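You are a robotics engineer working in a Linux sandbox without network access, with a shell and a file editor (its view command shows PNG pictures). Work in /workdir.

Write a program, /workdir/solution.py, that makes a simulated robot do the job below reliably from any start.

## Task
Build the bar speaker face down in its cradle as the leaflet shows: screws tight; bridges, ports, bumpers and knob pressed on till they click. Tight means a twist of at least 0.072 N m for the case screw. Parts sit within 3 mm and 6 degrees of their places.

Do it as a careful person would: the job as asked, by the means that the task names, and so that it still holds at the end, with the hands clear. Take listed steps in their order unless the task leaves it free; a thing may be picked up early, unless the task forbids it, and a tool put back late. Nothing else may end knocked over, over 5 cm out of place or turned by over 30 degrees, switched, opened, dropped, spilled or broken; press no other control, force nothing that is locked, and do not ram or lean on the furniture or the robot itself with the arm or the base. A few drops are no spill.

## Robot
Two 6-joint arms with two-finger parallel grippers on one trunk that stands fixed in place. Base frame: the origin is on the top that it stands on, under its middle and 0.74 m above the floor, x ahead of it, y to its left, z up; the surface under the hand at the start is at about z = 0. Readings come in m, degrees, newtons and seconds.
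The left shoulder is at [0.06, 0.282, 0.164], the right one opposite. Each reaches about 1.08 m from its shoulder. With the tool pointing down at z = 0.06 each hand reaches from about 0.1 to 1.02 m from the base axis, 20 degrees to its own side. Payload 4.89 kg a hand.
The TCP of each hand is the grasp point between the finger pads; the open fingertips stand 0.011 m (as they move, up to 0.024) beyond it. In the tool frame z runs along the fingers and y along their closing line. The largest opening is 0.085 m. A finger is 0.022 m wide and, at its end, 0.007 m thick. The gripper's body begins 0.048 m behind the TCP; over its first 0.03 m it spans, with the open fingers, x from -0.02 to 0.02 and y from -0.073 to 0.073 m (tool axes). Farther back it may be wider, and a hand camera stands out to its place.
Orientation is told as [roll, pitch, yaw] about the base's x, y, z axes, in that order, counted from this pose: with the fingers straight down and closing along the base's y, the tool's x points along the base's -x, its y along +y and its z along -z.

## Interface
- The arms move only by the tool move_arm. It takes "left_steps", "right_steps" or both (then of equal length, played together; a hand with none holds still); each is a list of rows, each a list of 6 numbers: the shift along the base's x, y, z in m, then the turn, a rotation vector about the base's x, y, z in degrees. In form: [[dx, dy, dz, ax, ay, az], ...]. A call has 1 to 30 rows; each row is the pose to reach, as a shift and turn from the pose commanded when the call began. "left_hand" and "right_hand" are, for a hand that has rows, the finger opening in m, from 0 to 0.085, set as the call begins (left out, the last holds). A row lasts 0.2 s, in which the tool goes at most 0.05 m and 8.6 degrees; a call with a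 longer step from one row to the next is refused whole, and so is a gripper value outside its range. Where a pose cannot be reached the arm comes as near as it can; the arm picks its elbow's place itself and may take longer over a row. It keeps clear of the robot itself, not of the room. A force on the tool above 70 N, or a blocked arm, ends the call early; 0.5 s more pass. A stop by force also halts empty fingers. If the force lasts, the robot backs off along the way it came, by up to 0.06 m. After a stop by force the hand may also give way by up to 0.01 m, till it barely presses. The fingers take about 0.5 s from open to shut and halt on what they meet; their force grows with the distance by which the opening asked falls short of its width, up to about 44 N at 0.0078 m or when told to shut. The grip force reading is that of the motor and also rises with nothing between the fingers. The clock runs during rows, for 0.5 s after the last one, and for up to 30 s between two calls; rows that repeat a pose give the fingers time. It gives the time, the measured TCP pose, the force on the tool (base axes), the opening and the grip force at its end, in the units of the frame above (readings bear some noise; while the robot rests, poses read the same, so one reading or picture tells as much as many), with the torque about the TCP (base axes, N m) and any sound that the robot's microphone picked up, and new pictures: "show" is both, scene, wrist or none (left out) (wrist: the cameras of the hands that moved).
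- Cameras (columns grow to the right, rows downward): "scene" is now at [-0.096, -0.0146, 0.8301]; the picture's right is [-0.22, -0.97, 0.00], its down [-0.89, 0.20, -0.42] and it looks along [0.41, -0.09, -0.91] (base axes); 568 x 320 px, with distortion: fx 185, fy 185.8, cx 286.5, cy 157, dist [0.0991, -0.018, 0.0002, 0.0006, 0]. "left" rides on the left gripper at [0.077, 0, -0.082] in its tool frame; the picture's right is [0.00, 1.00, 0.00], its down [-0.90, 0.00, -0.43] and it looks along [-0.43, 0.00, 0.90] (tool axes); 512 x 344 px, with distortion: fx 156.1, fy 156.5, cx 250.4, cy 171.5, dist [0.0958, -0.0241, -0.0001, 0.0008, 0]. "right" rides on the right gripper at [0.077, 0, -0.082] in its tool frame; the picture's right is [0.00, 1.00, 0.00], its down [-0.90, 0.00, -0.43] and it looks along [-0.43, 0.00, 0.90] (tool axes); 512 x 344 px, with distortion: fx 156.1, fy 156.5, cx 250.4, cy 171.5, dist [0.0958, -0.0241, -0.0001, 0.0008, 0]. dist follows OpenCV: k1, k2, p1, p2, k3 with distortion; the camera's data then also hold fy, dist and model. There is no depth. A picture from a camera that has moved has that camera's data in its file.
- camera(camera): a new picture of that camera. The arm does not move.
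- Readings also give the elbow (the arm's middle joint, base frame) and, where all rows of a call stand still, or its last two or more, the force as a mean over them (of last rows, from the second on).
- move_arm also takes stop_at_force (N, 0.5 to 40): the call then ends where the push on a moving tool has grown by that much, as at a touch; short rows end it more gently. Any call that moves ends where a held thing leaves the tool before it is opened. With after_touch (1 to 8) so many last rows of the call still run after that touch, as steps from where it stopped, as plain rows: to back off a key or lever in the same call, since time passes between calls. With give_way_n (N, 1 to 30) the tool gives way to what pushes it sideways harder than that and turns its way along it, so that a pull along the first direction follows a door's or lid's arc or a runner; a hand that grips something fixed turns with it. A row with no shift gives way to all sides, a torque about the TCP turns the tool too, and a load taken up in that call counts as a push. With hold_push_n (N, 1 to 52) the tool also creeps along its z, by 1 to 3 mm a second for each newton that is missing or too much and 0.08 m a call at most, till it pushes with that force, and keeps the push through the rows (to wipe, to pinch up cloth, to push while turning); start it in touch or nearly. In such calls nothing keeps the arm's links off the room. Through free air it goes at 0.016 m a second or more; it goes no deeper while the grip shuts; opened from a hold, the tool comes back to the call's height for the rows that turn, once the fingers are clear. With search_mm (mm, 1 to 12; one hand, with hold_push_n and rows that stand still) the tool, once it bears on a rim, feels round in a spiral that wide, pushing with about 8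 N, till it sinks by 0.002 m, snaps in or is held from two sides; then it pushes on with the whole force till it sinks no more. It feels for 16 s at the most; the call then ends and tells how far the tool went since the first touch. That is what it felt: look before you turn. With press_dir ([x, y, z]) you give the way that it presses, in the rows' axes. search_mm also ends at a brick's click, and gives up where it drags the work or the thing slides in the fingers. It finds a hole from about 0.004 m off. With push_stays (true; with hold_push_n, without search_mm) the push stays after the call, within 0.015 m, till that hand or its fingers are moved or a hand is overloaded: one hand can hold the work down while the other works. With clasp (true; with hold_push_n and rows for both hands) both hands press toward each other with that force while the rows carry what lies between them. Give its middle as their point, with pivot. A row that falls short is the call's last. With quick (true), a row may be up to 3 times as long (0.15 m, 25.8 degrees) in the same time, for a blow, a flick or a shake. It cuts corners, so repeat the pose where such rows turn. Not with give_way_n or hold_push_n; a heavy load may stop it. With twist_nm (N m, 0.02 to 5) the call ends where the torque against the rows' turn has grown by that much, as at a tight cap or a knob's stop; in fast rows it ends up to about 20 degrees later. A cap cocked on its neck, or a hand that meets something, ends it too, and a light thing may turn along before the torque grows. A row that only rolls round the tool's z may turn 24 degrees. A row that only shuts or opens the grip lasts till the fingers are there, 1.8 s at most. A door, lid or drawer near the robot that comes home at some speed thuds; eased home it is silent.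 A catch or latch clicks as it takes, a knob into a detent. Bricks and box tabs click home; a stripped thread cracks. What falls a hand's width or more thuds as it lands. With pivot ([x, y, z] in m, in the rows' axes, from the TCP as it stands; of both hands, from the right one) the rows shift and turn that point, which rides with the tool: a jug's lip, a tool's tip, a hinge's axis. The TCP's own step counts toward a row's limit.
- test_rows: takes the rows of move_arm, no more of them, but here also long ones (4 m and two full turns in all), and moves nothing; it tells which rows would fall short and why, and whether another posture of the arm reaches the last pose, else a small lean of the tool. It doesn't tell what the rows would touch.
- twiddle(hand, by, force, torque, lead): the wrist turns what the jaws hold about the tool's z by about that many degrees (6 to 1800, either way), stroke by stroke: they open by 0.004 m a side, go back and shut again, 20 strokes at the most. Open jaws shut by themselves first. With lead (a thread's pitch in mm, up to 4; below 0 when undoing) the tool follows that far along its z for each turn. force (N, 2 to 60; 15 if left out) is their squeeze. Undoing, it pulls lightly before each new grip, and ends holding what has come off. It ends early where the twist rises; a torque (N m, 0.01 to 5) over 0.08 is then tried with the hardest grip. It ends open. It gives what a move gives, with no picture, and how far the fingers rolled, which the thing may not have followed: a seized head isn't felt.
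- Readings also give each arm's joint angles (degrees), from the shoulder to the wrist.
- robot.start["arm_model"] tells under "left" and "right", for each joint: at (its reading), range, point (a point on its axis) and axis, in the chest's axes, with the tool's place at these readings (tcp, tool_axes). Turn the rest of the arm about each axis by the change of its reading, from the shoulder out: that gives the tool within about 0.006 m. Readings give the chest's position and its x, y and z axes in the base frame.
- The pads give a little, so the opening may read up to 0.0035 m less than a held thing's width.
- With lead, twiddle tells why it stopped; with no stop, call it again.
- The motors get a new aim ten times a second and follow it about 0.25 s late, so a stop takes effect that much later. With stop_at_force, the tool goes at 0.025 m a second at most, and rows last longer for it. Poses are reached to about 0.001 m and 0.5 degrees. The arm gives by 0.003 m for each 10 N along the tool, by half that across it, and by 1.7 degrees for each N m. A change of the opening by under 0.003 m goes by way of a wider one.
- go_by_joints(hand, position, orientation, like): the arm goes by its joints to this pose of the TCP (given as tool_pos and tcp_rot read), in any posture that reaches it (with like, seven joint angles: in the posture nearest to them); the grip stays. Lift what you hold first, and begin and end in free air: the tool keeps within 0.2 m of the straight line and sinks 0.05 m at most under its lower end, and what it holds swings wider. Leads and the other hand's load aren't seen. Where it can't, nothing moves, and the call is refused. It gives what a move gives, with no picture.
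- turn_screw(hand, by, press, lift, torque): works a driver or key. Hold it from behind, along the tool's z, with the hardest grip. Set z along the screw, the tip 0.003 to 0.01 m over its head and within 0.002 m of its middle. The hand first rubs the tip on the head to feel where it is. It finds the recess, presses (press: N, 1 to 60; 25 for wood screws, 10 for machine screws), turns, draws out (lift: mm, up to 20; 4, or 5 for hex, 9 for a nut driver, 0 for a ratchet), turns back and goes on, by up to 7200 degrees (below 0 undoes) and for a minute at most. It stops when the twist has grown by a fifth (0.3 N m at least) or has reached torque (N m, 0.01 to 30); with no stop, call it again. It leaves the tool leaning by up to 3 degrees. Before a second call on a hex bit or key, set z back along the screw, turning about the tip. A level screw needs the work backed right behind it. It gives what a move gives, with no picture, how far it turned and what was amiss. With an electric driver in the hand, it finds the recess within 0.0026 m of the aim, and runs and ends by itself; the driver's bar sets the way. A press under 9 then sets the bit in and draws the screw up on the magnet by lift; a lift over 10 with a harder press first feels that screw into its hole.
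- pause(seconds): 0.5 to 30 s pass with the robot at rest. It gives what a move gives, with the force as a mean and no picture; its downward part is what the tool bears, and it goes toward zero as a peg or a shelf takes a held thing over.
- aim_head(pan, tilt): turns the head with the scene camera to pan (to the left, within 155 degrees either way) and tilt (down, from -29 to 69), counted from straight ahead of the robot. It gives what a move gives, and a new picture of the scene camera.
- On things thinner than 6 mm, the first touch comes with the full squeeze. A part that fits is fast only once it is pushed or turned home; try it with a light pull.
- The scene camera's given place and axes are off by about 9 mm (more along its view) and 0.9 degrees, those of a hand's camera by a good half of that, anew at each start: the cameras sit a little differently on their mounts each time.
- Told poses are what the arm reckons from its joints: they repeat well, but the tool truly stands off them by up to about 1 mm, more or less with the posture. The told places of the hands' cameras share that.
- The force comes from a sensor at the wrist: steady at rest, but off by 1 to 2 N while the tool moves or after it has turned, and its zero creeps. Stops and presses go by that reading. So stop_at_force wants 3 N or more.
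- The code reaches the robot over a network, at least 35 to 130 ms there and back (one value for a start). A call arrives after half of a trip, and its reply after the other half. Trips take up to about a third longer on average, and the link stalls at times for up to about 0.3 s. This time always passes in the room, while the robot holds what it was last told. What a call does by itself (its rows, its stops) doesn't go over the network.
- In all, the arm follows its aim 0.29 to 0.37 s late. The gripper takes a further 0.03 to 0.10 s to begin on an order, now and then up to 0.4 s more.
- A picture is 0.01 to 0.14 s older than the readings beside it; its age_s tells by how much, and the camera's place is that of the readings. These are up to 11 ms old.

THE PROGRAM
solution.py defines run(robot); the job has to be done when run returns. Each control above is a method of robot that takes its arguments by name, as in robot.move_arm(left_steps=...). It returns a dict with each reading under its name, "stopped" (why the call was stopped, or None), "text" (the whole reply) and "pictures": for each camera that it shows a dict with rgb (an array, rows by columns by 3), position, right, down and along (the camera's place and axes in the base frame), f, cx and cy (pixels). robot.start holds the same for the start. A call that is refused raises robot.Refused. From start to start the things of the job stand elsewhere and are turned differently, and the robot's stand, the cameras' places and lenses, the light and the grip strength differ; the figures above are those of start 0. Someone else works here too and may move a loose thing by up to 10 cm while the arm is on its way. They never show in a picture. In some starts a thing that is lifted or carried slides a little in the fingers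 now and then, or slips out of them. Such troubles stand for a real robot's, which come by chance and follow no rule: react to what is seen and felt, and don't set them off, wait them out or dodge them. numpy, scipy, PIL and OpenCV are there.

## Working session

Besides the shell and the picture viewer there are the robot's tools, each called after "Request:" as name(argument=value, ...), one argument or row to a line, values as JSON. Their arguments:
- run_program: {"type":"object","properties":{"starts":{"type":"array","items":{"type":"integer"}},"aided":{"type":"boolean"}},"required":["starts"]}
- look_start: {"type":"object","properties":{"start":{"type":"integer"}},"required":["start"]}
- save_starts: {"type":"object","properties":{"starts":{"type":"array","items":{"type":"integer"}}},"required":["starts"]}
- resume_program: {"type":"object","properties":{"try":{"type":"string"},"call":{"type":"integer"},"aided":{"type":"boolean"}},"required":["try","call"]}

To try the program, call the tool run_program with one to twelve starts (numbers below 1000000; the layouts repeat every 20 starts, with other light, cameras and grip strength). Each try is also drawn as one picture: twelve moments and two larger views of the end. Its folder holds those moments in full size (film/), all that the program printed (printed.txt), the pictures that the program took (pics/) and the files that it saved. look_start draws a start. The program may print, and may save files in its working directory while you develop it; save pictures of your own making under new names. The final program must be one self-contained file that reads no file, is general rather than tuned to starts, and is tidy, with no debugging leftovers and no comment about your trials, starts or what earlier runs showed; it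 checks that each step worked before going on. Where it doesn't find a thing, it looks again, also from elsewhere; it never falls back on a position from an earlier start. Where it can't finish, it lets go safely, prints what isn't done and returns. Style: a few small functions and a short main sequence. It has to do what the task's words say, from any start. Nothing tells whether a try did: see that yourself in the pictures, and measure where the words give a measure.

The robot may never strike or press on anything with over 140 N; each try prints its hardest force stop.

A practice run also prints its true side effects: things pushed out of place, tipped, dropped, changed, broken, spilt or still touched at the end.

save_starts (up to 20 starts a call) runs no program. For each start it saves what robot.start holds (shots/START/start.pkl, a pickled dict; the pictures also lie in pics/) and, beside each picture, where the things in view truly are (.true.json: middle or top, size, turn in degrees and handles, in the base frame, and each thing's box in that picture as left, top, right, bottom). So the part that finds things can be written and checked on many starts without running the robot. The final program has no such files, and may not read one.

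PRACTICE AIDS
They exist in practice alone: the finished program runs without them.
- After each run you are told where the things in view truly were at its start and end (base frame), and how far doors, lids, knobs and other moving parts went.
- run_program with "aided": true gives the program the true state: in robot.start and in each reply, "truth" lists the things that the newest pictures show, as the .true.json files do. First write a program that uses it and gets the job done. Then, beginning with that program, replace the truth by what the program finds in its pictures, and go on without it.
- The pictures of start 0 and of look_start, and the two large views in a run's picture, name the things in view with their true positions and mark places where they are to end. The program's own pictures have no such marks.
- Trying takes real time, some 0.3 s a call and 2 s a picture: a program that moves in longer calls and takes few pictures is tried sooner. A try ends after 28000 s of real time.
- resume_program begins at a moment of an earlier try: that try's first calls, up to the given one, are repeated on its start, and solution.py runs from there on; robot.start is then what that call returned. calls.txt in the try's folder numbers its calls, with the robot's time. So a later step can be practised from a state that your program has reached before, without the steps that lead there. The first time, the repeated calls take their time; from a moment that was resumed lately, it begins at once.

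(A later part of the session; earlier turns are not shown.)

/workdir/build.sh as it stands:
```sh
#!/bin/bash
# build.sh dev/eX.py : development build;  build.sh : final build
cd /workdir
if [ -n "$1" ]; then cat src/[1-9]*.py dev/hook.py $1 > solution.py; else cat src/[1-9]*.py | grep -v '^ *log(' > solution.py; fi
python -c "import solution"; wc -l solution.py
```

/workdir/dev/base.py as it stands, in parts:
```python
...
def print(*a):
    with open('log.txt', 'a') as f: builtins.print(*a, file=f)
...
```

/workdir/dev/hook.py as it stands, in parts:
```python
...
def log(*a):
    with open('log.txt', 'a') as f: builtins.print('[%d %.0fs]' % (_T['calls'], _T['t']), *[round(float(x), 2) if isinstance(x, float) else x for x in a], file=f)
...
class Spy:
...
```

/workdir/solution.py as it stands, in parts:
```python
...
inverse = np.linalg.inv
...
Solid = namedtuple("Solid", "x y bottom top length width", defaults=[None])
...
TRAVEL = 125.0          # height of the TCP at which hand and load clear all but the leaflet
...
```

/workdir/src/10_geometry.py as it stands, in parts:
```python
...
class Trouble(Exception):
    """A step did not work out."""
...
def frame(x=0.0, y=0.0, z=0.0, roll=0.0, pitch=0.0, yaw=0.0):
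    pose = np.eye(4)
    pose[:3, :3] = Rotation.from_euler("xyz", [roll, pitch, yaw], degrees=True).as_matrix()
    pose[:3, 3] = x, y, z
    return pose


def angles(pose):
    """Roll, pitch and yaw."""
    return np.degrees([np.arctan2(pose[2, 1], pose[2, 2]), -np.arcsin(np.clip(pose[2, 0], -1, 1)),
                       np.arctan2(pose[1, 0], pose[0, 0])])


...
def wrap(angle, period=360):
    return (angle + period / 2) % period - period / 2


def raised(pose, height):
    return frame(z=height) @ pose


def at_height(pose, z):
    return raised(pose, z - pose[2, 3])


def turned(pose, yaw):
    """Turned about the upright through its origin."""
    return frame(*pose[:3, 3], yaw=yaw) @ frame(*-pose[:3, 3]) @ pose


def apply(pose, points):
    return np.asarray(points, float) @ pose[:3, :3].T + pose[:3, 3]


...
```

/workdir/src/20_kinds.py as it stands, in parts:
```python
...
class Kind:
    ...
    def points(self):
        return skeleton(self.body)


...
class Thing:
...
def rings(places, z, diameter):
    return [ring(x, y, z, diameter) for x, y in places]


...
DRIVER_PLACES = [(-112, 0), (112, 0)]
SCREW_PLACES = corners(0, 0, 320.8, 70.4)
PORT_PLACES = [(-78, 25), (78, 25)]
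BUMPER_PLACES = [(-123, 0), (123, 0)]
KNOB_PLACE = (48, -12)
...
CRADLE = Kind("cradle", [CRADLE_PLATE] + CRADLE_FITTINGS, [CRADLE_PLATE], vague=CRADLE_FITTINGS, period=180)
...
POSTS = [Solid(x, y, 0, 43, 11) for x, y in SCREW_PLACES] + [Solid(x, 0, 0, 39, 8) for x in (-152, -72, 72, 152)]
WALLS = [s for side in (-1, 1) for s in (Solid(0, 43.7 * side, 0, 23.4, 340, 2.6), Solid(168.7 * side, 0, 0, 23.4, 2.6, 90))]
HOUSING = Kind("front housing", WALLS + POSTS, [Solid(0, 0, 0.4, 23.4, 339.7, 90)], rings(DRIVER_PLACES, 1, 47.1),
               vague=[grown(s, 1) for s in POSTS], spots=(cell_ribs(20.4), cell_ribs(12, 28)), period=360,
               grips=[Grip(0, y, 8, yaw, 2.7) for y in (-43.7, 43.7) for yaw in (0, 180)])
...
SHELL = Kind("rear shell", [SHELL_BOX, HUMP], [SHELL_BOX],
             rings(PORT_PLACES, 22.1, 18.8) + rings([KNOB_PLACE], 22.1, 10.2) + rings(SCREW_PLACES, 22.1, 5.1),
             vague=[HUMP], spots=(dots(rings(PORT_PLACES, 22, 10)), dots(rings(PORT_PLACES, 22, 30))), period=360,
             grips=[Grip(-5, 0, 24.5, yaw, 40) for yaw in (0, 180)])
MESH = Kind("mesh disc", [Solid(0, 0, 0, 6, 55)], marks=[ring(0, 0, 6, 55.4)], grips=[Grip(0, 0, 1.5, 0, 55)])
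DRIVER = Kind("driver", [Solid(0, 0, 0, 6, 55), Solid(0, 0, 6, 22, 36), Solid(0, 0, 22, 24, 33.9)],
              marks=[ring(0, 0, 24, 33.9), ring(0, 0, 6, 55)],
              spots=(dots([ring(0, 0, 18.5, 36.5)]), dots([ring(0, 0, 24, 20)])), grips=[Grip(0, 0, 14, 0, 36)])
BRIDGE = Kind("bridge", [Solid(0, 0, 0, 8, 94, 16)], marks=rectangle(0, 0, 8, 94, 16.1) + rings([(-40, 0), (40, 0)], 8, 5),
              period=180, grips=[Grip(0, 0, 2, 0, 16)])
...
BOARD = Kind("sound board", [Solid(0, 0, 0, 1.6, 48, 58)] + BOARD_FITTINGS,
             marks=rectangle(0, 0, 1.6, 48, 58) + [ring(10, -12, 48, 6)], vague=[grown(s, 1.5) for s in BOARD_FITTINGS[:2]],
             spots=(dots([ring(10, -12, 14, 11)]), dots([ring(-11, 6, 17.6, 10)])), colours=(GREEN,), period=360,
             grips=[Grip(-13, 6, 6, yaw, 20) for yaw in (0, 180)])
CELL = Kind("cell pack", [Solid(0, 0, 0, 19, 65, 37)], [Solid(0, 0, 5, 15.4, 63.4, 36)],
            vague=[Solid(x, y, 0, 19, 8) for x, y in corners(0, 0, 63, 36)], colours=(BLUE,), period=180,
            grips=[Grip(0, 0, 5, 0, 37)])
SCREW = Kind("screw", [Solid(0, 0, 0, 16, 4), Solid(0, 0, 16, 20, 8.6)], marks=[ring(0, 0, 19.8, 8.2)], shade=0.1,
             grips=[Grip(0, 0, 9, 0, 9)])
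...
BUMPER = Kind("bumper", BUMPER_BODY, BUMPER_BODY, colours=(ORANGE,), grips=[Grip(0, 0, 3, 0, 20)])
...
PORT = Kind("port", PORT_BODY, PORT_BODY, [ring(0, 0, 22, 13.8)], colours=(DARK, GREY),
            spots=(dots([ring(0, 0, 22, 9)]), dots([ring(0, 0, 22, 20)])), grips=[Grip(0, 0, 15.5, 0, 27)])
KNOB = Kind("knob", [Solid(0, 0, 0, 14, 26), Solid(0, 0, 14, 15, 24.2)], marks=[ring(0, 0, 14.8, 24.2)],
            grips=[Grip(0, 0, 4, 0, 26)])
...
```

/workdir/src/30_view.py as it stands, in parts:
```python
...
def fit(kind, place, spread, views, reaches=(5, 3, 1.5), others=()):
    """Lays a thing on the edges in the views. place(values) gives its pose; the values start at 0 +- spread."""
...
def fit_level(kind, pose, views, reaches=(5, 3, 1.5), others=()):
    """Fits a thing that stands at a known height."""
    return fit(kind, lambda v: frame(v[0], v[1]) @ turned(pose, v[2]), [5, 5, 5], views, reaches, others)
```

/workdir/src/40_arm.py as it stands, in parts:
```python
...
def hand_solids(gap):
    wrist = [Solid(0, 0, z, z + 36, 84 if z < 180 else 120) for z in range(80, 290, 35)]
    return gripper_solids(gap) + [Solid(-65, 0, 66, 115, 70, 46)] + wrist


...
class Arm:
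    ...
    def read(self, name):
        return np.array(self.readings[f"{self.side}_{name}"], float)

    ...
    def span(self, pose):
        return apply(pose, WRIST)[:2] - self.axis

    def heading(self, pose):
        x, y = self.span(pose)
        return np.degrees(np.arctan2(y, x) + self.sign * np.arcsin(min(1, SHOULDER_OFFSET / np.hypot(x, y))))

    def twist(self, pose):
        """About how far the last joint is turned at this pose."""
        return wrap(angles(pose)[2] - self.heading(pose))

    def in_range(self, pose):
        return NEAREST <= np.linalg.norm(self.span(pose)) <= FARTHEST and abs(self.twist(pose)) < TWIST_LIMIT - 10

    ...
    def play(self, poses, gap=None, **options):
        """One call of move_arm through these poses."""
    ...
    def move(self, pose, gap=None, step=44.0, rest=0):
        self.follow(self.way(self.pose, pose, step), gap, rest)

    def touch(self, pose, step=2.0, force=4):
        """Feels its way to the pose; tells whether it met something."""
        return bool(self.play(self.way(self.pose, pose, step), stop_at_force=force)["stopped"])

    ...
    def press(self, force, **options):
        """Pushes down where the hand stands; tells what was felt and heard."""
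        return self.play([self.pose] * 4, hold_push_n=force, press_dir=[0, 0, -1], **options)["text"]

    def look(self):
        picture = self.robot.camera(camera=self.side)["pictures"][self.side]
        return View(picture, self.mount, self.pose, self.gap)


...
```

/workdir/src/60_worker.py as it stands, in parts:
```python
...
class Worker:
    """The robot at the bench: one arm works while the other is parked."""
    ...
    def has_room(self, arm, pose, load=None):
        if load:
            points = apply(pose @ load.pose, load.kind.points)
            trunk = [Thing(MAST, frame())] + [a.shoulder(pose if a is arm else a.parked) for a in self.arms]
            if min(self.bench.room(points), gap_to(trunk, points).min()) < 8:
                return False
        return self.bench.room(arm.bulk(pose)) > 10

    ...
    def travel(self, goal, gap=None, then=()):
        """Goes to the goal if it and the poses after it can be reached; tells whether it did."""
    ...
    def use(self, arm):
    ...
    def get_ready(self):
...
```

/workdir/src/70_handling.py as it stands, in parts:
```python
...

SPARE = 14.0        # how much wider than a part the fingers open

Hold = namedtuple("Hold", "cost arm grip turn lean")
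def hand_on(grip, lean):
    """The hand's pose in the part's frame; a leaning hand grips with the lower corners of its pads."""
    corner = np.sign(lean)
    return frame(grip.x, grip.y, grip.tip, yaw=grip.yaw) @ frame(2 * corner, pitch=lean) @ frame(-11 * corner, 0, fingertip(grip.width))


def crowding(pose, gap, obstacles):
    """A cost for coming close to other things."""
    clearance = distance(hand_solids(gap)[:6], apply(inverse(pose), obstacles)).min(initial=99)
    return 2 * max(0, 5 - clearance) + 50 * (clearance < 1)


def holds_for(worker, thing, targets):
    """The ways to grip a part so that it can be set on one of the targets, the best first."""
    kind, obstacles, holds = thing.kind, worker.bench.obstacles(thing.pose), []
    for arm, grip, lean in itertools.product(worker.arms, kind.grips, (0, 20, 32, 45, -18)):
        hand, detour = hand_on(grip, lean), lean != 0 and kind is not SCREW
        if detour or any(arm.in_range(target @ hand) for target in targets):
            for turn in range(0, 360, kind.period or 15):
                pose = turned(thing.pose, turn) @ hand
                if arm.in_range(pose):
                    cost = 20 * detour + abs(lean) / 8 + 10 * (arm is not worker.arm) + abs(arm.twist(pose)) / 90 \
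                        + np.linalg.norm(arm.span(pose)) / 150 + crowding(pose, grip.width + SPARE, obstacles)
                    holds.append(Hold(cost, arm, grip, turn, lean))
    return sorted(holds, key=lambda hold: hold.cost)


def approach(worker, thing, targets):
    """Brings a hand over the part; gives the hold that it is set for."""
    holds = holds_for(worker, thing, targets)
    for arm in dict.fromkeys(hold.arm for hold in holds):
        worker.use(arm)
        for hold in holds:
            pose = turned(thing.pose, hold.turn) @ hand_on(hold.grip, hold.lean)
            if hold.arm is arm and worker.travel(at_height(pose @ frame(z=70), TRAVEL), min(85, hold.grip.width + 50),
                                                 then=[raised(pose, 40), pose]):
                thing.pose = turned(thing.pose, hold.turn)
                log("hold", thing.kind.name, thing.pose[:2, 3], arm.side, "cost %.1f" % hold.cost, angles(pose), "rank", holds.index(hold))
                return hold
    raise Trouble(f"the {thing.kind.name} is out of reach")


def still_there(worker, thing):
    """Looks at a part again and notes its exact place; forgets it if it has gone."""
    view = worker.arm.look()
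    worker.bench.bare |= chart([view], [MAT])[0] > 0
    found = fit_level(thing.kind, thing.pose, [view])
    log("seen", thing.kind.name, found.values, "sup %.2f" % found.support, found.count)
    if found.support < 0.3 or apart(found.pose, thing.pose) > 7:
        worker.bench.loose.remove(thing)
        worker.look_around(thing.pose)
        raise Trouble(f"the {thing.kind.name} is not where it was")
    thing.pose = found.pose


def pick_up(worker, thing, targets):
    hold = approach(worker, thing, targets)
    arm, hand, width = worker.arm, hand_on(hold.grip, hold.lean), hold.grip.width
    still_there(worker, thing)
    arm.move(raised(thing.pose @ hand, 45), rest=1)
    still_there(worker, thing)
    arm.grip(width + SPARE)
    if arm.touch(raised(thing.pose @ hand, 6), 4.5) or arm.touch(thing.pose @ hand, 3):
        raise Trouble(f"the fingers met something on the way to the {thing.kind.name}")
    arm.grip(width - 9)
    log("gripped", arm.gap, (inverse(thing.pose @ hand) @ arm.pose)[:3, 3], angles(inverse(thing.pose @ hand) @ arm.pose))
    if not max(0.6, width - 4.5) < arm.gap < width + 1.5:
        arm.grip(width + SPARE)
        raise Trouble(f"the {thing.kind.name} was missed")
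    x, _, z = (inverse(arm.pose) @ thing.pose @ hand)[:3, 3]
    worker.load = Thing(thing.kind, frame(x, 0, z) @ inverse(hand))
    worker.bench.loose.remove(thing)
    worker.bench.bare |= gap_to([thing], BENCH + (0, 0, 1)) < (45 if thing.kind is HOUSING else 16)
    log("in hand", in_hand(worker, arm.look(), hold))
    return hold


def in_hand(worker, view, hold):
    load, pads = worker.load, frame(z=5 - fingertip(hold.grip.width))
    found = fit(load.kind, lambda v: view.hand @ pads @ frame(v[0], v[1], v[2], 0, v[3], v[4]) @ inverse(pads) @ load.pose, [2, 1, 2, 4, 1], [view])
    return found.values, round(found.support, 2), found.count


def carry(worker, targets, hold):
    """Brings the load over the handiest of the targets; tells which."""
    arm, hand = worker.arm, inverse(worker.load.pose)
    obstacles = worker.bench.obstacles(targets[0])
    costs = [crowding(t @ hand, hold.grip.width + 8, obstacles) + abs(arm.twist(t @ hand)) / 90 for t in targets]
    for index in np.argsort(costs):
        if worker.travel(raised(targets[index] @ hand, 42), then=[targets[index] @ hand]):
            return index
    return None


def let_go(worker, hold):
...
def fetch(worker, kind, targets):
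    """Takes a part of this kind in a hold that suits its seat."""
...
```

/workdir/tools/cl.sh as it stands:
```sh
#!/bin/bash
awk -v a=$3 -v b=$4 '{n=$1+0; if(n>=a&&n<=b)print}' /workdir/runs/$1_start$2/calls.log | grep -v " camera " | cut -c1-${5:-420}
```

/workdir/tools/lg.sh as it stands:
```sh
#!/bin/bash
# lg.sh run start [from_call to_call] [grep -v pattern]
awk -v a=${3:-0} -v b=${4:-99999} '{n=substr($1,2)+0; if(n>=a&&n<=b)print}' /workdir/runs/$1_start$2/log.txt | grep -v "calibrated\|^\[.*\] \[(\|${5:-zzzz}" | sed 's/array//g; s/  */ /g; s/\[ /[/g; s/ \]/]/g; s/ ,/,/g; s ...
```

```bash
cd /workdir && python - <<'EOF'
p='src/20_kinds.py'; s=open(p).read()
s=s.replace('''HOUSING = Kind("front housing", WALLS + POSTS, [Solid(0, 0, 0.4, 23.4, 339.7, 90)], rings(DRIVER_PLACES, 1, 47.1),
               vague''','''HOUSING = Kind("front housing", [Solid(0, 0, 0, 1.2, 340, 90)] + WALLS + POSTS,
               [Solid(0, 0, 0.4, 23.4, 339.7, 90)], rings(DRIVER_PLACES, 1, 47.1),
               vague''')
open(p,'w').write(s)

p='src/70_handling.py'; s=open(p).read()
s=s.replace("hand_solids(gap)[:6]","hand_solids(gap)[:8]")
a=s.index('def holds_for'); b=s.index('def still_there')
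s=s[:a]+'''def holds_for(worker, thing, targets):
    """The ways to grip a part so that it can be set on one of the targets."""
    kind, obstacles = thing.kind, worker.bench.obstacles(thing.pose)
    leans = [0] if kind in (HOUSING, SHELL) else [0, 20, 32, 45, -18]
    for arm, grip, lean in itertools.product(worker.arms, kind.grips, leans):
        hand, detour = hand_on(grip, lean), lean != 0 and kind is not SCREW
        if detour or any(arm.in_range(target @ hand) for target in targets):
            for turn in range(0, 360, kind.period or 15):
                pose = turned(thing.pose, turn) @ hand
                if arm.in_range(pose):
                    cost = 20 * detour + abs(lean) / 8 + abs(arm.twist(pose)) / 90 + np.linalg.norm(arm.span(pose)) / 150
                    yield Hold(cost + crowding(pose, grip.width + SPARE, obstacles), arm, grip, turn, lean)


def approach(worker, thing, targets):
    """Brings a hand over the part; gives the hold that it is set for."""
    holds = list(holds_for(worker, thing, targets))
    while holds:
        hold = min(holds, key=lambda h: h.cost + 10 * (h.arm is not worker.arm))
        holds.remove(hold)
        hand = hand_on(hold.grip, hold.lean)
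        pose, load = turned(thing.pose, hold.turn) @ hand, Thing(thing.kind, inverse(hand))
        if worker.has_room(hold.arm, pose) and worker.has_room(hold.arm, at_height(pose, TRAVEL), load):
            worker.use(hold.arm)
            if worker.travel(at_height(pose @ frame(z=70), TRAVEL), min(85, hold.grip.width + 50),
                             then=[raised(pose, 45), pose, at_height(pose, TRAVEL)]):
                thing.pose = turned(thing.pose, hold.turn)
                log("hold", thing.kind.name, thing.pose[:2, 3], hold.arm.side, "cost %.1f" % hold.cost, angles(pose))
                return hold
            holds = [h for h in holds if h[1:3] != hold[1:3] or h.lean != hold.lean or abs(wrap(h.turn - hold.turn)) > 20]
    raise Trouble(f"the {thing.kind.name} is out of reach")


'''+s[b:]
s=s.replace("if found.support < 0.3 or","if found.support < 0.55 or")
s=s.replace("< (45 if thing.kind is HOUSING else 16)","< 16")
s=s.replace("hold.grip.width + 8","hold.grip.width + RELEASE")
s=s.replace('''SPARE = 14.0        # how much wider than a part the fingers open
''','''SPARE, RELEASE = 14.0, 4.0      # how much wider than a part the fingers open to take it and to let it go
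''')
open(p,'w').write(s)
EOF
cat > dev/e10.py <<'EOF'

Seat = namedtuple("Seat", "kind host x y z entry")
STEPS = [Seat(HOUSING, CRADLE, 0, 0, 11.3, 24)] + [Seat(k, HOUSING, *xy, z, e) for k, z, e in ((MESH, 2.5, 13), (DRIVER, 8.5, 8), (BRIDGE, 33.5, 7)) for xy in DRIVER_PLACES] + [
    Seat(BOARD, HOUSING, 38, 0, 9, 6), Seat(CELL, HOUSING, -30, 0, 2.5, 9), Seat(SHELL, HOUSING, 0, 0, 23.4, 35)] + [
    Seat(SCREW, SHELL, *xy, 15.5, 7) for xy in SCREW_PLACES] + [Seat(BUMPER, SHELL, *xy, 22.3, 9) for xy in BUMPER_PLACES] + [
    Seat(PORT, SHELL, *xy, 8.3, 14) for xy in PORT_PLACES] + [Seat(KNOB, SHELL, *KNOB_PLACE, 24.3, 10)]

def install(worker, seat):
    host = next(t for t in worker.bench.built if t.kind is seat.host)
    places = [frame(seat.x, seat.y, seat.z, yaw=yaw) for yaw in range(0, 360, 45 if seat.kind is SCREW else seat.kind.period or 180)]
    hold = fetch(worker, seat.kind, [host.pose @ p for p in places])
    arm = worker.arm
    place = places[carry(worker, [host.pose @ p for p in places], hold)]
    view = arm.look()
    log('at seat', arm.gap, in_hand(worker, view, hold))
    others = [Thing(seat.kind, view.hand @ worker.load.pose)] + [t for t in worker.bench.built if t is not host]
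    if seat.kind not in (HOUSING, SHELL):
        found = fit_level(host.kind, host.pose, [view], others=others)
        log('host', found.values, float(found.support), found.count, found.pose[:2, 3], angles(arm.pose))
        host.pose = found.pose
    goal = host.pose @ place @ inverse(worker.load.pose)
    off = lambda: (arm.pose[:3, 3] - goal[:3, 3], arm.read('wrist_force'), arm.clicks)
    arm.touch(raised(goal, seat.entry + 3), 4.5)
    met = arm.touch(raised(goal, 0 if seat.kind is SCREW else -8)); log('touch', met, *off())
    arm.look()
    if seat.kind is not SCREW:
        arm.press(10); log('press', *off())
    if off()[0][2] > (seat.entry - 1 if seat.kind in (BRIDGE, BUMPER, PORT, KNOB) else 1.5):
        arm.press(12, search_mm=3); log('search', *off())
    let_go(worker, hold)
    worker.bench.built.append(Thing(seat.kind, host.pose @ place))
    view = arm.look()
    found = fit(seat.kind, lambda v: host.pose @ place @ frame(z=v[0]), [5], [view], others=worker.bench.built[:-1])
    log('placed', found.values, float(found.support), found.count)
    if seat.kind in (BRIDGE, BUMPER, PORT, KNOB):
        goal = host.pose @ place @ frame(z=seat.kind.points[:, 2].max() + 24.3)
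        arm.grip(0)
        arm.touch(raised(goal, seat.entry + 3), 4.5)
        arm.touch(raised(goal, -5)); log('top', *off())
        for f in (12, 18, 25, 35, 50):
            n = arm.clicks
            arm.press(f); log('press', f, *off())
        arm.move(raised(goal, 14)); arm.touch(raised(goal, -5)); log('top', *off())
        arm.move(raised(goal, 30)); arm.grip(60); arm.look()
    if seat.kind is SCREW:
        tighten(worker, host.pose @ frame(seat.x, seat.y, 22.3))

def tighten(worker, hole):
    spot = frame(*hole[:3, 3] + (0, 0, 24.3 + 1.2))
    for arm, (a, b) in itertools.product(sorted(worker.arms, key=lambda a: a is not worker.arm), [(152, -152), (152, -40), (40, -152), (96, -96)]):
        arc = [turned(spot, arm.heading(spot) + t) for t in np.linspace(a, b, int((a - b) / 23.5) + 2)]
        if arm.in_range(arc[0]):
            worker.use(arm)
            if worker.travel(raised(arc[0], 20), 0, then=arc): break
    def height():
        arm.move(raised(arc[0], 14)); arm.grip(0); arm.touch(raised(arc[0], -2)); log('head height', arm.pose[2, 3] - spot[2, 3] + 1.2)
        arm.move(raised(arc[0], 12)); arm.grip(16); arm.look(); log('down', arm.touch(arc[0], 3))
    def mz(n=6):
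        return np.mean([arm.robot.pause(seconds=0.5)[arm.side + '_moment'][2] for _ in range(n)])
    height()
    for i in range(9):
        arm.play(arc[:1] + arc, 4.3); r = arm.read('moment')[2], arm.read('wrist_force'), arm.read('grasp_force'), arm.gap
        if i in (3, 8):
            m = mz(); arm.grip(16); log('torque', round(float(m - mz()) * 1000))
        arm.play(arc[-1:] + arc[::-1], 16); log('stroke', i, *r)
        if i == 3: height()
    height()
    m0 = mz(); arm.grip(0)
    for k in (4, 8, 14, 22, 34, 50, 80, 120):
        arm.move(turned(arc[0], -k)); log('hard', k, round(float(mz(4) - m0) * 1000), arm.read('grasp_force'))
    arm.grip(16); log('open', round(float(mz() - m0) * 1000))
    r = arm.robot.twiddle(hand=arm.side, by=360, force=15, torque=0.1, lead=0.7); arm.readings.update(r); log(r['text'].split('\n')[-3:])

def run(robot):
    import os
    start = int(os.getcwd().split('start')[-1])
    worker = Worker(Spy(robot))
    worker.get_ready()
    log([(t.kind.name, t.pose[:2, 3].round()) for t in worker.bench.loose])
    order = {0: [0, 1, 3, 5, 2, 4, 6, 7, 8, 9, 18], 1: [0, 7, 9, 10, 14, 16, 18]}[start % 2]
    for seat in [STEPS[i] for i in order]:
        for attempt in range(3):
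            log('=====', seat.kind.name, attempt)
            try:
                install(worker, seat); break
            except Trouble as e:
                log('TROUBLE', e)
                if worker.load:
                    worker.load = None; worker.arm.look(); worker.arm.grip(85)
                worker.arm.move(at_height(worker.arm.pose, max(TRAVEL, worker.arm.pose[2, 3])))
    worker.use(None)
EOF
./build.sh dev/e10.py
```

```text
1228 solution.py
```

Request:
run_program(
  starts=[0,1,2,5,6,7],
  aided=true,
)

```text
start 0: the program ran to its end; ended at 791 s after 565 calls; force stops 2, the hardest at 103 N; side effects: none; picture: runs/012_start0/film.png
truly, at the start (base frame, m): front housing middle [0.426, -0.1, 0.022], turned -91.0 degrees; steel mesh disc middle [0.181, -0.08, 0.003], turned -77.0 degrees; bar driver middle [0.211, 0.206, 0.012], turned 142.0 degrees; steel mesh disc middle [0.036, 0.235, 0.003], turned 91.0 degrees; bar driver middle [0.12, 0.016, 0.012], turned 86.0 degrees; blue cell pack middle [0.461, 0.122, 0.01], turned -80.0 degrees; sound board middle [0.351, 0.448, 0.024], turned -8.0 degrees; rear shell middle [0.424, -0.383, 0.019], turned 0.0 degrees; driver bridge middle [0.288, 0.344, 0.004], turned 59.0 degrees; driver bridge middle [0.584, 0.211, 0.004], turned -16.0 degrees; bass port middle [0.161, 0.093, 0.011], turned 3.0 degrees; rubber bumper middle [0.505, 0.244, 0.006], turned 114.0 degrees; bass port middle [0.31, 0.165, 0.011], turned 58.0 degrees; rubber bumper middle [0.381, 0.138, 0.006], turned 153.0 degrees; ribbed knob middle [0.404, 0.338, 0.008], turned 106.0 degrees; leaflet middle [0.623, -0.089, 0.133], turned -88.0 degrees
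truly, at the end (base frame, m): front housing middle [0.251, -0.206, 0.046], turned -121.0 degrees; steel mesh disc middle [0.295, -0.187, 0.04], turned -123.0 degrees; bar driver middle [0.274, -0.177, 0.046], turned 83.0 degrees; steel mesh disc middle [0.308, -0.111, 0.023], turned 70.0 degrees; bar driver middle [0.12, 0.016, 0.012], turned 86.0 degrees; blue cell pack middle [0.422, -0.226, 0.02], turned -180.0 degrees; sound board middle [0.451, -0.204, 0.024], turned 179.0 degrees; rear shell middle [0.295, -0.076, 0.06], turned -89.0 degrees; driver bridge middle [0.245, -0.157, 0.03], turned 59.0 degrees; driver bridge middle [0.292, 0.034, 0.016], turned -91.0 degrees; case screw middle [0.132, -0.192, 0.01], turned 4.0 degrees; case screw middle [0.155, -0.582, 0.01], turned 60.0 degrees; bass port middle [0.161, 0.093, 0.011], turned 3.0 degrees; rubber bumper middle [0.505, 0.244, 0.006], turned 114.0 degrees; bass port middle [0.31, 0.165, 0.011], turned 58.0 degrees; rubber bumper middle [0.381, 0.138, 0.006], turned 153.0 degrees

start 1: the program ran to its end; ended at 692 s after 519 calls; force stops 0; side effects: none; picture: runs/012_start1/film.png
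truly, at the start (base frame, m): front housing middle [0.447, -0.067, 0.022], turned -90.0 degrees; steel mesh disc middle [0.148, 0.169, 0.003], turned 139.0 degrees; bar driver middle [0.346, 0.443, 0.012], turned -96.0 degrees; steel mesh disc middle [0.132, 0.285, 0.003], turned -19.0 degrees; bar driver middle [0.657, 0.248, 0.012], turned 95.0 degrees; blue cell pack middle [0.298, 0.197, 0.01], turned 84.0 degrees; sound board middle [0.368, 0.212, 0.024], turned -11.0 degrees; rear shell middle [0.37, -0.37, 0.019], turned 0.0 degrees; driver bridge middle [0.473, 0.177, 0.004], turned 129.0 degrees; driver bridge middle [0.217, 0.196, 0.004], turned -85.0 degrees; case screw middle [0.318, -0.483, 0.01], turned -7.0 degrees; bass port middle [0.232, 0.324, 0.011], turned 102.0 degrees; rubber bumper middle [0.384, 0.311, 0.006], turned 11.0 degrees; bass port middle [0.136, 0.031, 0.011], turned -107.0 degrees; rubber bumper middle [0.334, 0.338, 0.006], turned 109.0 degrees; ribbed knob middle [0.536, 0.263, 0.008], turned -14.0 degrees
truly, at the end (base frame, m): front housing middle [0.29, -0.08, 0.034], turned -90.0 degrees; steel mesh disc middle [0.148, 0.169, 0.003], turned 139.0 degrees; bar driver middle [0.346, 0.443, 0.012], turned -96.0 degrees; steel mesh disc middle [0.132, 0.285, 0.003], turned -19.0 degrees; bar driver middle [0.657, 0.248, 0.012], turned 95.0 degrees; blue cell pack middle [0.298, 0.197, 0.01], turned 84.0 degrees; rear shell middle [0.29, -0.081, 0.055], turned -90.0 degrees; driver bridge middle [0.473, 0.177, 0.004], turned 129.0 degrees; driver bridge middle [0.217, 0.196, 0.004], turned -85.0 degrees; case screw middle [0.011, -0.295, 0.01], turned 40.0 degrees; case screw middle [0.2, -0.18, 0.01], turned -19.0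 degrees; case screw middle [0.189, -0.124, 0.01], turned -13.0 degrees; bass port middle [0.315, -0.003, 0.055], turned 103.0 degrees; rubber bumper middle [0.384, 0.311, 0.006], turned 11.0 degrees; bass port middle [0.136, 0.031, 0.011], turned -107.0 degrees; rubber bumper middle [0.29, 0.041, 0.064], turned 4.0 degrees

start 2: the program crashed; ended at 353 s after 268 calls; force stops 0; side effects: bar back is still touched; picture: runs/012_start2/film.png
truly, at the start (base frame, m): front housing middle [0.383, -0.15, 0.022], turned -97.0 degrees; steel mesh disc middle [0.106, 0.064, 0.003], turned -83.0 degrees; bar driver middle [0.086, -0.122, 0.012], turned 67.0 degrees; bar driver middle [0.239, 0.211, 0.012], turned -90.0 degrees; blue cell pack middle [0.342, 0.149, 0.01], turned -95.0 degrees; sound board middle [0.34, 0.259, 0.024], turned 174.0 degrees; rear shell middle [0.382, -0.446, 0.019], turned 180.0 degrees; driver bridge middle [0.629, 0.149, 0.004], turned -132.0 degrees; driver bridge middle [0.477, 0.161, 0.004], turned 110.0 degrees; bass port middle [0.183, 0.392, 0.011], turned -98.0 degrees; rubber bumper middle [0.255, 0.307, 0.006], turned 166.0 degrees; bass port middle [0.07, 0.2, 0.011], turned 37.0 degrees; rubber bumper middle [0.28, 0.118, 0.006], turned -142.0 degrees; ribbed knob middle [0.245, 0.38, 0.008], turned 32.0 degrees; leaflet middle [0.57, -0.141, 0.133], turned -93.0 degrees; cross screwdriver middle [0.343, -0.552, 0.015], turned 13.0 degrees
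truly, at the end (base frame, m): front housing middle [0.24, -0.131, 0.034], turned -90.0 degrees; steel mesh disc middle [0.106, 0.064, 0.003], turned -83.0 degrees; bar driver middle [0.24, -0.244, 0.027], turned 45.0 degrees; steel mesh disc middle [0.091, 0.297, 0.003], turned -134.0 degrees; bar driver middle [0.239, -0.019, 0.027], turned -154.0 degrees; blue cell pack middle [0.24, -0.102, 0.025], turned -90.0 degrees; sound board middle [0.24, -0.17, 0.045], turned -90.0 degrees; rear shell middle [0.382, -0.446, 0.019], turned 180.0 degrees; driver bridge middle [0.629, 0.149, 0.004], turned -132.0 degrees; driver bridge middle [0.24, -0.019, 0.05], turned 90.0 degrees; case screw middle [0.218, -0.373, 0.01], turned 47.0 degrees; case screw middle [0.071, -0.241, 0.01], turned -171.0 degrees; bass port middle [0.183, 0.392, 0.011], turned -98.0 degrees; rubber bumper middle [0.255, 0.307, 0.006], turned 166.0 degrees; bass port middle [0.07, 0.2, 0.011], turned 37.0 degrees; rubber bumper middle [0.28, 0.118, 0.006], turned -142.0 degrees
Traceback (most recent call last):
  File "solution.py", line 1222, in run
    install(worker, seat); break
    ~~~~~~~^^^^^^^^^^^^^^
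  File "solution.py", line 1150, in install
    place = places[carry(worker, [host.pose @ p for p in places], hold)]
            ~~~~~~^^^^^^^^^^^^^^^^^^^^^^^^^^^^^^^^^^^^^^^^^^^^^^^^^^^^^^
TypeError: list indices must be integers or slices, not NoneType

start 5: the program crashed; ended at 217 s after 164 calls; force stops 0; side effects: bar back is still touched; picture: runs/012_start5/film.png
truly, at the start (base frame, m): front housing middle [0.439, -0.038, 0.022], turned -90.0 degrees; steel mesh disc middle [0.132, 0.24, 0.003], turned -69.0 degrees; bar driver middle [0.575, 0.345, 0.012], turned 106.0 degrees; steel mesh disc middle [0.235, 0.242, 0.003], turned 115.0 degrees; bar driver middle [0.386, 0.339, 0.012], turned -46.0 degrees; blue cell pack middle [0.096, 0.044, 0.01], turned 1.0 degrees; sound board middle [0.556, 0.481, 0.024], turned 80.0 degrees; rear shell middle [0.472, -0.305, 0.019], turned 0.0 degrees; driver bridge middle [0.393, 0.228, 0.004], turned 156.0 degrees; driver bridge middle [0.515, 0.263, 0.004], turned -90.0 degrees; case screw middle [0.508, -0.237, 0.01], turned -115.0 degrees; bass port middle [0.31, 0.428, 0.011], turned -130.0 degrees; rubber bumper middle [0.485, 0.412, 0.006], turned 154.0 degrees; ribbed knob middle [0.468, 0.333, 0.008], turned 39.0 degrees; leaflet middle [0.629, -0.03, 0.133], turned -90.0 degrees
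truly, at the end (base frame, m): front housing middle [0.29, -0.03, 0.034], turned -90.0 degrees; steel mesh disc middle [0.132, 0.24, 0.003], turned -69.0 degrees; bar driver middle [0.575, 0.345, 0.012], turned 106.0 degrees; bar driver middle [0.386, 0.339, 0.012], turned -46.0 degrees; blue cell pack middle [0.096, 0.044, 0.01], turned 1.0 degrees; sound board middle [0.291, -0.069, 0.045], turned -90.0 degrees; rear shell middle [0.472, -0.305, 0.019], turned -1.0 degrees; case screw middle [0.508, -0.237, 0.01], turned -115.0 degrees; bass port middle [0.31, 0.428, 0.011], turned -130.0 degrees; rubber bumper middle [0.22, 0.359, 0.006], turned -104.0 degrees; bass port middle [0.235, 0.415, 0.011], turned 45.0 degrees; ribbed knob middle [0.468, 0.333, 0.008], turned 39.0 degrees; cross screwdriver middle [0.518, -0.43, 0.015], turned 11.0 degrees; screw block middle [0.24, -0.435, 0.009], turned -90.0 degrees; leaflet middle [0.629, -0.03, 0.133], turned -90.0 degrees; medium coil middle [0.28, -0.925, 0.011], turned -90.0 degrees
Traceback (most recent call last):
  File "solution.py", line 1222, in run
    install(worker, seat); break
    ~~~~~~~^^^^^^^^^^^^^^
  File "solution.py", line 1150, in install
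    place = places[carry(worker, [host.pose @ p for p in places], hold)]
            ~~~~~~^^^^^^^^^^^^^^^^^^^^^^^^^^^^^^^^^^^^^^^^^^^^^^^^^^^^^^
TypeError: list indices must be integers or slices, not NoneType

start 6: the program crashed; ended at 406 s after 314 calls; force stops 0; side effects: bar back is still touched; picture: runs/012_start6/film.png
truly, at the start (base frame, m): front housing middle [0.416, -0.144, 0.022], turned -89.0 degrees; steel mesh disc middle [0.072, -0.101, 0.003], turned 101.0 degrees; bar driver middle [0.415, 0.197, 0.012], turned -11.0 degrees; steel mesh disc middle [0.544, 0.13, 0.003], turned -77.0 degrees; bar driver middle [0.211, 0.128, 0.012], turned -8.0 degrees; blue cell pack middle [0.518, 0.334, 0.01], turned 103.0 degrees; sound board middle [0.416, 0.377, 0.024], turned -28.0 degrees; rear shell middle [0.343, -0.433, 0.019], turned -5.0 degrees; driver bridge middle [0.111, 0.032, 0.004], turned 55.0 degrees; driver bridge middle [0.585, 0.213, 0.004], turned -162.0 degrees; case screw middle [0.274, -0.574, 0.01], turned -21.0 degrees; case screw middle [0.294, -0.351, 0.01], turned -43.0 degrees; bass port middle [0.297, 0.148, 0.011], turned 127.0 degrees; rubber bumper middle [0.331, 0.07, 0.006], turned 90.0 degrees; bass port middle [0.102, 0.243, 0.011], turned -86.0 degrees; rubber bumper middle [0.379, 0.299, 0.006], turned -77.0 degrees
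truly, at the end (base frame, m): front housing middle [0.4, -0.005, 0.032], turned -83.0 degrees; steel mesh disc middle [0.241, -0.238, 0.015], turned 87.0 degrees; bar driver middle [0.415, 0.197, 0.012], turned -11.0 degrees; steel mesh disc middle [0.512, 0.265, 0.003], turned 87.0 degrees; bar driver middle [0.244, -0.238, 0.03], turned -54.0 degrees; blue cell pack middle [0.231, -0.095, 0.022], turned 90.0 degrees; sound board middle [0.238, -0.164, 0.036], turned -87.0 degrees; rear shell middle [0.343, -0.432, 0.019], turned -5.0 degrees; driver bridge middle [0.111, 0.032, 0.004], turned 55.0 degrees; driver bridge middle [0.585, 0.213, 0.004], turned -162.0 degrees; case screw middle [0.274, -0.574, 0.01], turned -21.0 degrees; case screw middle [0.294, -0.351, 0.01], turned -43.0 degrees; bass port middle [0.309, 0.169, 0.011], turned 128.0 degrees; rubber bumper middle [0.331, 0.07, 0.006], turned 90.0 degrees; bass port middle [0.102, 0.243, 0.011], turned -86.0 degrees; rubber bumper middle [0.379, 0.299, 0.006], turned -77.0 degrees
Traceback (most recent call last):
  File "solution.py", line 1222, in run
    install(worker, seat); break
    ~~~~~~~^^^^^^^^^^^^^^
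  File "solution.py", line 1150, in install
    place = places[carry(worker, [host.pose @ p for p in places], hold)]
            ~~~~~~^^^^^^^^^^^^^^^^^^^^^^^^^^^^^^^^^^^^^^^^^^^^^^^^^^^^^^
TypeError: list indices must be integers or slices, not NoneType

start 7: the program ran to its end; ended at 652 s after 426 calls; force stops 0; side effects: none; picture: runs/012_start7/film.png
truly, at the start (base frame, m): front housing middle [0.45, 0.078, 0.022], turned -84.0 degrees; steel mesh disc middle [0.317, 0.401, 0.003], turned 162.0 degrees; bar driver middle [0.097, 0.162, 0.012], turned 17.0 degrees; steel mesh disc middle [0.295, 0.505, 0.003], turned -60.0 degrees; bar driver middle [0.219, 0.399, 0.012], turned -35.0 degrees; blue cell pack middle [0.459, 0.618, 0.01], turned 33.0 degrees; sound board middle [0.506, 0.528, 0.024], turned -113.0 degrees; rear shell middle [0.37, -0.17, 0.019], turned 0.0 degrees; driver bridge middle [0.455, 0.323, 0.004], turned -160.0 degrees; driver bridge middle [0.208, 0.654, 0.004], turned 139.0 degrees; case screw middle [0.342, -0.4, 0.01], turned 168.0 degrees; bass port middle [0.556, 0.387, 0.011], turned 27.0 degrees; rubber bumper middle [0.413, 0.396, 0.006], turned 42.0 degrees; bass port middle [0.372, 0.325, 0.011], turned 174.0 degrees; rubber bumper middle [0.209, 0.51, 0.006], turned -147.0 degrees; ribbed knob middle [0.558, 0.456, 0.008], turned -138.0 degrees
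truly, at the end (base frame, m): front housing middle [0.29, 0.12, 0.034], turned -90.0 degrees; steel mesh disc middle [0.317, 0.401, 0.003], turned 162.0 degrees; bar driver middle [0.097, 0.162, 0.012], turned 17.0 degrees; steel mesh disc middle [0.295, 0.505, 0.003], turned -60.0 degrees; bar driver middle [0.219, 0.399, 0.012], turned -35.0 degrees; blue cell pack middle [0.459, 0.618, 0.01], turned 33.0 degrees; rear shell middle [0.289, 0.119, 0.055], turned -90.0 degrees; driver bridge middle [0.455, 0.323, 0.004], turned -160.0 degrees; driver bridge middle [0.208, 0.654, 0.004], turned 139.0 degrees; bass port middle [0.315, 0.197, 0.055], turned -24.0 degrees; rubber bumper middle [0.413, 0.396, 0.006], turned 42.0 degrees; bass port middle [0.372, 0.325, 0.011], turned 174.0 degrees; ribbed knob middle [0.277, 0.071, 0.067], turned 105.0 degrees; medium coil middle [0.28, -0.775, 0.011], turned -90.0 degrees; large coil middle [0.28, -0.85, 0.014], turned -90.0 degrees
```

```bash
cd /workdir; tools/lg.sh 012 1 0 600 "seen\|gripped\|in hand\|at seat"; tools/lg.sh 012 7 0 600 | grep "head\|torque\|hard\|open\|roll"
```

```text
[113 152s] ===== front housing 0
[115 160s] hold front housing [447. -67.39] left cost 4.5 [0. -0. -89.6]
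[128 177s] touch True [0.08 -0.05 0.7] [-0.7 -0.1 2.] 0
[130 178s] press [0.08 -0.05 0.7] [-1.1 1.6 7.5] 0
[133 182s] placed [0.94] 0.99 76
[133 182s] ===== sound board 0
[135 185s] hold sound board [368.37 211.31] left cost 2.4 [0. -0. -10.63]
[146 197s] host [0.04 -0.17 -0.12] 0.98 58 [290.26 -80.4] [0.2 -0.3 -90.]
[148 202s] touch True [0.5 0.28 0.8] [0.5 -0.1 1.] 0
[150 203s] press [0.6 -0.02 0.7] [-1.4 2.7 10.] 0
[153 206s] placed [1.62] 1.0 40
[153 206s] ===== rear shell 0
[155 210s] hold rear shell [370.28 -370.45] left cost 6.3 [0. -0. -0.02]
[168 230s] touch True [0.33 -0.07 1.6] [0.1 -0.2 -1.4] 0
[170 231s] press [0.43 -0.07 1.1] [-1.9 0.3 11.5] 0
[173 235s] placed [1.32] 1.0 83
[173 235s] ===== screw 0
[187 242s] hold screw [317.64 -483.92] left cost 11.0 [0. 32. 60.]
[199 253s] TROUBLE the screw is not where it was
[200 254s] ===== screw 1
[214 260s] hold screw [317.56 -483.21] left cost 11.0 [0. 32. 60.]
[225 273s] host [0.65 -0.65 -0.05] 1.0 163 [290.92 -81.05] [-0.2 32.1 89.5]
[227 277s] touch False [-0.32 -0.2 -0.1] [0. -0.4 0.] 0
[231 280s] placed [6.11] 1.0 20
[236 286s] head height 9.3
[240 290s] down False
[242 298s] stroke 0 0.24 [2.9 -7.7 10.] 32.5 8.8
[244 306s] stroke 1 0.24 [1.9 -7.7 9.5] 19.2 8.8
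[246 313s] stroke 2 0.24 [2.3 -8.3 9.6] 32.4 8.8
[260 331s] torque 0
[261 335s] stroke 3 0.23 [1.9 -6.5 9.9] 32.8 8.8
[264 339s] head height 6.5
[268 343s] down False
[270 351s] stroke 4 0.21 [2.1 -7.7 9.9] 31.9 8.8
[272 358s] stroke 5 0.22 [2.4 -8. 10.3] 30.6 8.8
[274 366s] stroke 6 0.21 [2.2 -7.3 10.6] 20.1 8.8
[276 373s] stroke 7 0.26 [2.4 -7.7 10.7] 21.6 8.8
[290 391s] torque 10
[291 395s] stroke 8 0.26 [3. -7.9 10.3] 19.7 8.8
[294 400s] head height 4.7
[298 404s] down False
[310 417s] hard 4 35 42.8
[315 422s] hard 8 32 43.0
[320 427s] hard 14 40 43.1
[325 433s] hard 22 25 43.0
[330 438s] hard 34 48 43.2
[335 444s] hard 50 75 42.8
[340 450s] hard 80 65 42.9
[345 456s] hard 120 140 42.7
[352 464s] open 95
[353 503s] ['fingers rolled: 181.0' 'strokes: 5' 'stopped: the twist at the wrist rose to the torque asked for']
[353 503s] ===== bumper 0
[355 506s] hold bumper [333.79 338.01] left cost 1.9 [0. -0. 14.43]
[366 519s] host [-1.78 -1.39 -0.43] 1.0 42 [289.13 -82.44] [0.1 -0. -90.1]
[368 524s] touch True [-0.22 0.07 0.79] [0.3 -0.4 0.4] 1
[370 525s] press [-0.22 0.07 0.79] [-1.9 2. 11.] 1
[373 528s] placed [0.91] 1.0 41
[376 534s] top [0.27 -0.17 0.8] [0.4 -0.7 1.2] 1
[377 536s] press 12 [0.27 -0.27 0.7] [-2.1 1.5 10.9] 1
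[378 537s] press 18 [0.37 -0.27 0.7] [-3.2 2.6 16.6] 1
[379 538s] press 25 [0.37 -0.27 0.6] [-5.4 4.9 27.3] 1
[380 540s] press 35 [0.37 -0.27 0.6] [-7. 6.3 35.1] 1
[381 542s] press 50 [0.37 -0.27 0.6] [-9.5 8.9 48.6] 1
[383 544s] top [0.27 -0.37 0.8] [0.2 -0.3 0.8] 1
[386 546s] ===== port 0
[432 566s] hold port [231.91 323.83] right cost 26.9 [0. -18. 73.52]
[446 586s] set aside [424.14 -228.2 0.19]
[448 588s] hold port [424.14 -228.2] right cost 2.8 [0. -0. 15.]
[459 601s] host [0.4 1.62 0.41] 0.84 76 [289.54 -80.81] [-0. 0.3 89.5]
[461 605s] touch True [0.39 -0.39 1.5] [0.4 -1.4 -0.9] 1
[463 607s] press [0.39 -0.29 1.4] [-1.9 -2.8 8.3] 1
[466 610s] placed [0.09] 0.94 65
[469 616s] top [0.69 0.3 1.] [-0.8 0.4 0.5] 1
[470 618s] press 12 [0.69 0.3 0.9] [-2.8 -2. 10.9] 1
[471 619s] press 18 [0.69 0.3 0.9] [-4.1 -3.1 16.2] 1
[472 621s] press 25 [0.69 0.3 0.9] [-6.2 -5.4 26.3] 1
[473 622s] press 35 [0.79 0.3 0.8] [-7.6 -7.3 34.7] 1
[474 624s] press 50 [0.79 0.4 0.8] [-10.5 -10. 49.8] 1
[476 626s] top [0.59 0.4 1.] [-0.4 -0.5 1.4] 1
[479 628s] ===== knob 0
[485 643s] hold knob [536.16 262.56] left cost 3.4 [0. -0. -4.46]
[496 657s] host [0.42 -1.24 -0.05] 1.0 55 [289.95 -82.06] [-0.3 -0. -90.3]
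[498 662s] touch True [0.07 0.82 0.7] [0.7 -0.3 0.1] 2
[500 663s] press [0.17 0.72 0.6] [-1.2 2.4 10.] 2
[503 666s] placed [-1.9] 0.91 48
[506 672s] top [-0.63 -0.31 0.2] [-0.8 -0.4 0.4] 2
[507 674s] press 12 [-0.53 -0.51 0.1] [-2.1 2.3 11.8] 2
[508 675s] press 18 [-0.53 -0.71 0.1] [-2.7 3.7 16.5] 2
[509 677s] press 25 [-0.43 -0.61 0.] [-3.9 5.1 23.5] 2
[510 678s] press 35 [-0.43 -1.01 -0.1] [-6.1 7.8 35.4] 2
[511 680s] press 50 [-0.23 -0.81 -0.2] [-7.6 9. 49.2] 2
[513 682s] top [0.07 -0.11 0.2] [0.3 -0.4 1.4] 2
[199 289s] head height 9.1
[223 334s] torque 2
[227 343s] head height 6.4
[253 396s] torque 12
[257 405s] head height 4.4
[273 423s] hard 4 28 42.7
[278 428s] hard 8 45 42.8
[283 434s] hard 14 35 42.7
[288 440s] hard 22 42 43.0
[293 445s] hard 34 32 42.5
[298 451s] hard 50 25 42.4
[303 457s] hard 80 28 42.3
[308 464s] hard 120 35 42.5
[315 472s] open 12
[316 484s] ['fingers rolled: 0.0' 'strokes: 2' 'stopped: the twist at the wrist rose to the torque asked for']
```

```bash
cd /workdir; grep -H "heard" runs/012_*/calls.log | sed 's/runs.012_//; s/.calls.log//' | awk '{printf "%s %s %s %s %s\n", $1,$2,$4,$(NF-1),$NF}' ; tools/cl.sh 012 1 460 463 330; tools/cl.sh 012 1 241 244 250; cat > tools/tr.py <<'EOF'
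"""tr.py run start name first last: how the truth of things changes over the saved views"""
from d import *
run, s, name = sys.argv[1:4]; a, b = (int(x) for x in sys.argv[4:6]); zmin = float(sys.argv[6]) if len(sys.argv) > 6 else -1
seen = set()
for f in sorted(glob.glob('/workdir/runs/%s_start%s/v*.pkl' % (run, s))):
    n = int(f[-8:-4])
    if a <= n <= b:
        d = pickle.load(open(f, 'rb'))
        for t in d['truth']:
            key = (t['name'], tuple(t['centre']), t['yaw'], t['tilt'], tuple(t['foot_top_z']))
            if re.search(name, t['name']) and key not in seen and t['centre'][2] > zmin:
                seen.add(key); print(n, d['tag'], t['name'], (np.array(t['centre']) * 1000).astype(int), t['yaw'], t['tilt'], t['foot_top_z'], 'in hand', apply(inverse(d['hand']), np.array(t['centre']) * 1000).round(1))
EOF
cd tools; python tr.py 012 1 "case screw" 0 999 0.03;  python tr.py 012 7 "case screw" 0 999 0.03; python tr.py 011 3 "case screw" 0 999 0.03
```

```text
start0:194 252.1 run<<module> 103 N
start0:464 638.2 travel<carry measured one
start1:368 523.7 touch<install hand): TOUCH
start1:461 605.4 touch<install hand): TOUCH
start1:498 661.5 touch<install hand): TOUCH
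start2:170 224.7 touch<install hand): TOUCH
start6:191 253.5 travel<approach [-0.57,-0.46,-0.17]|M[-0.05,-0.02,-0.03]|gap0.0853|G0.1|heard: thud
start7:372 573.9 touch<install hand): TOUCH
start7:405 621.6 touch<install hand): TOUCH
460 602.7 r  touch<install {'steps': 6, 'stop_at_force': 4} [0.3148,-0.0042,0.0993]|[0.0,-0.2,89.9]|F[0.3,1.1,0.0]|M[-0.16,0.05,0.0]|gap0.0264|G41.9
461 605.4 r  touch<install {'steps': 13, 'stop_at_force': 4} [0.3152,-0.0037,0.0841]|[0.0,-0.1,89.9]|F[0.4,-1.4,-0.9]|M[0.12,0.03,0.02]|gap0.0264|G42.0|heard: snap|stopped in row 11 (right hand): TOUCH
463 607.1 r  press<install {'steps': 4, 'hold_push_n': 10, 'press_dir': [0, 0, -1]} [0.3152,-0.0036,0.084]|[0.0,-0.2,89.9]|F[-1.9,-2.8,8.3]|mean force: [-1.9,-3.09,8.92]|M[0.07,0.03,0.02]|gap0.0264|G42.6
241 294.0 l  tighten<install {'steps': 15, 'hand': 0.0043} [0.2553,0.0793,0.0824]|[-0.2,-0.1,167.9]|F[2.9,-7.7,10.0]|M[1.09,0.38,0.24]|gap0.0088|G32.5
242 297.7 l  tighten<install {'steps': 15, 'hand': 0.016} [0.2553,0.08,0.0823]|[0.2,-0.2,111.8]|F[-0.2,-0.4,0.2]|M[0.04,-0.03,0.02]|gap0.0156|G0.0
243 301.7 l  tighten<install {'steps': 15, 'hand': 0.0043} [0.2556,0.08,0.0822]|[-0.2,0.0,167.8]|F[1.9,-7.7,9.5]|M[1.15,0.29,0.24]|gap0.0088|G19.2
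244 305.5 l  tighten<install {'steps': 15, 'hand': 0.016} [0.2556,0.0791,0.0827]|[0.1,-0.1,112.0]|F[0.1,0.1,0.2]|M[-0.02,0.0,0.02]|gap0.016|G0.0
225 install case screw [254  80 103] 23.0 3 [0.093, 0.113] in hand [  8.7   1.4 -24. ]
228 install case screw [255  80  60] 23.0 3 [0.05, 0.071] in hand [  8.9   1.  -24.3]
231 install case screw [255  80  57] 37.0 0 [0.047, 0.067] in hand [ 33.9   1.1 -65.3]
267 height case screw [256  80  54] -92.0 0 [0.044, 0.064] in hand [  0.3  -0.4 -41. ]
297 height case screw [255  80  52] 16.0 0 [0.042, 0.062] in hand [  1.3   0.6 -41.9]
366 install case screw [256  79  52] -28.0 0 [0.042, 0.062] in hand [-37.8 -34.8 -73.7]
369 install case screw [256  80  52] -28.0 0 [0.042, 0.062] in hand [-39.9 -34.7 -32.8]
184 install case screw [255 281 103] -41.0 0 [0.093, 0.113] in hand [-10.1  -1.1 -23.2]
187 install case screw [256 281  60] -42.0 0 [0.05, 0.07] in hand [-10.2  -1.  -23.4]
190 install case screw [256 281  57] -65.0 0 [0.047, 0.067] in hand [-25.4  -1.7 -69.3]
230 height case screw [254 281  54] 163.0 0 [0.044, 0.064] in hand [  0.5  -0.1 -40.3]
260 height case screw [255 281  52] -87.0 0 [0.042, 0.062] in hand [ -0.6   1.1 -42.1]
325 still_there case screw [255 281  52] -93.0 0 [0.042, 0.062] in hand [-187.3  -69.8 -201. ]
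406 install case screw [255 280  52] -93.0 0 [0.042, 0.062] in hand [-208.5  -21.7  -35.3]
165 install case screw [256 180 102] -115.0 1 [0.092, 0.112] in hand [  1.9  -0.1 -23.4]
168 install case screw [256 181  68] -115.0 1 [0.058, 0.078] in hand [  1.1   0.3 -23.2]
172 install case screw [255 180  57] -124.0 0 [0.047, 0.067] in hand [  1.9   0.2 -70.1]
184 install case screw [254 182  75] -151.0 5 [0.065, 0.086] in hand [ -0.2  -0.1 -30.8]
```

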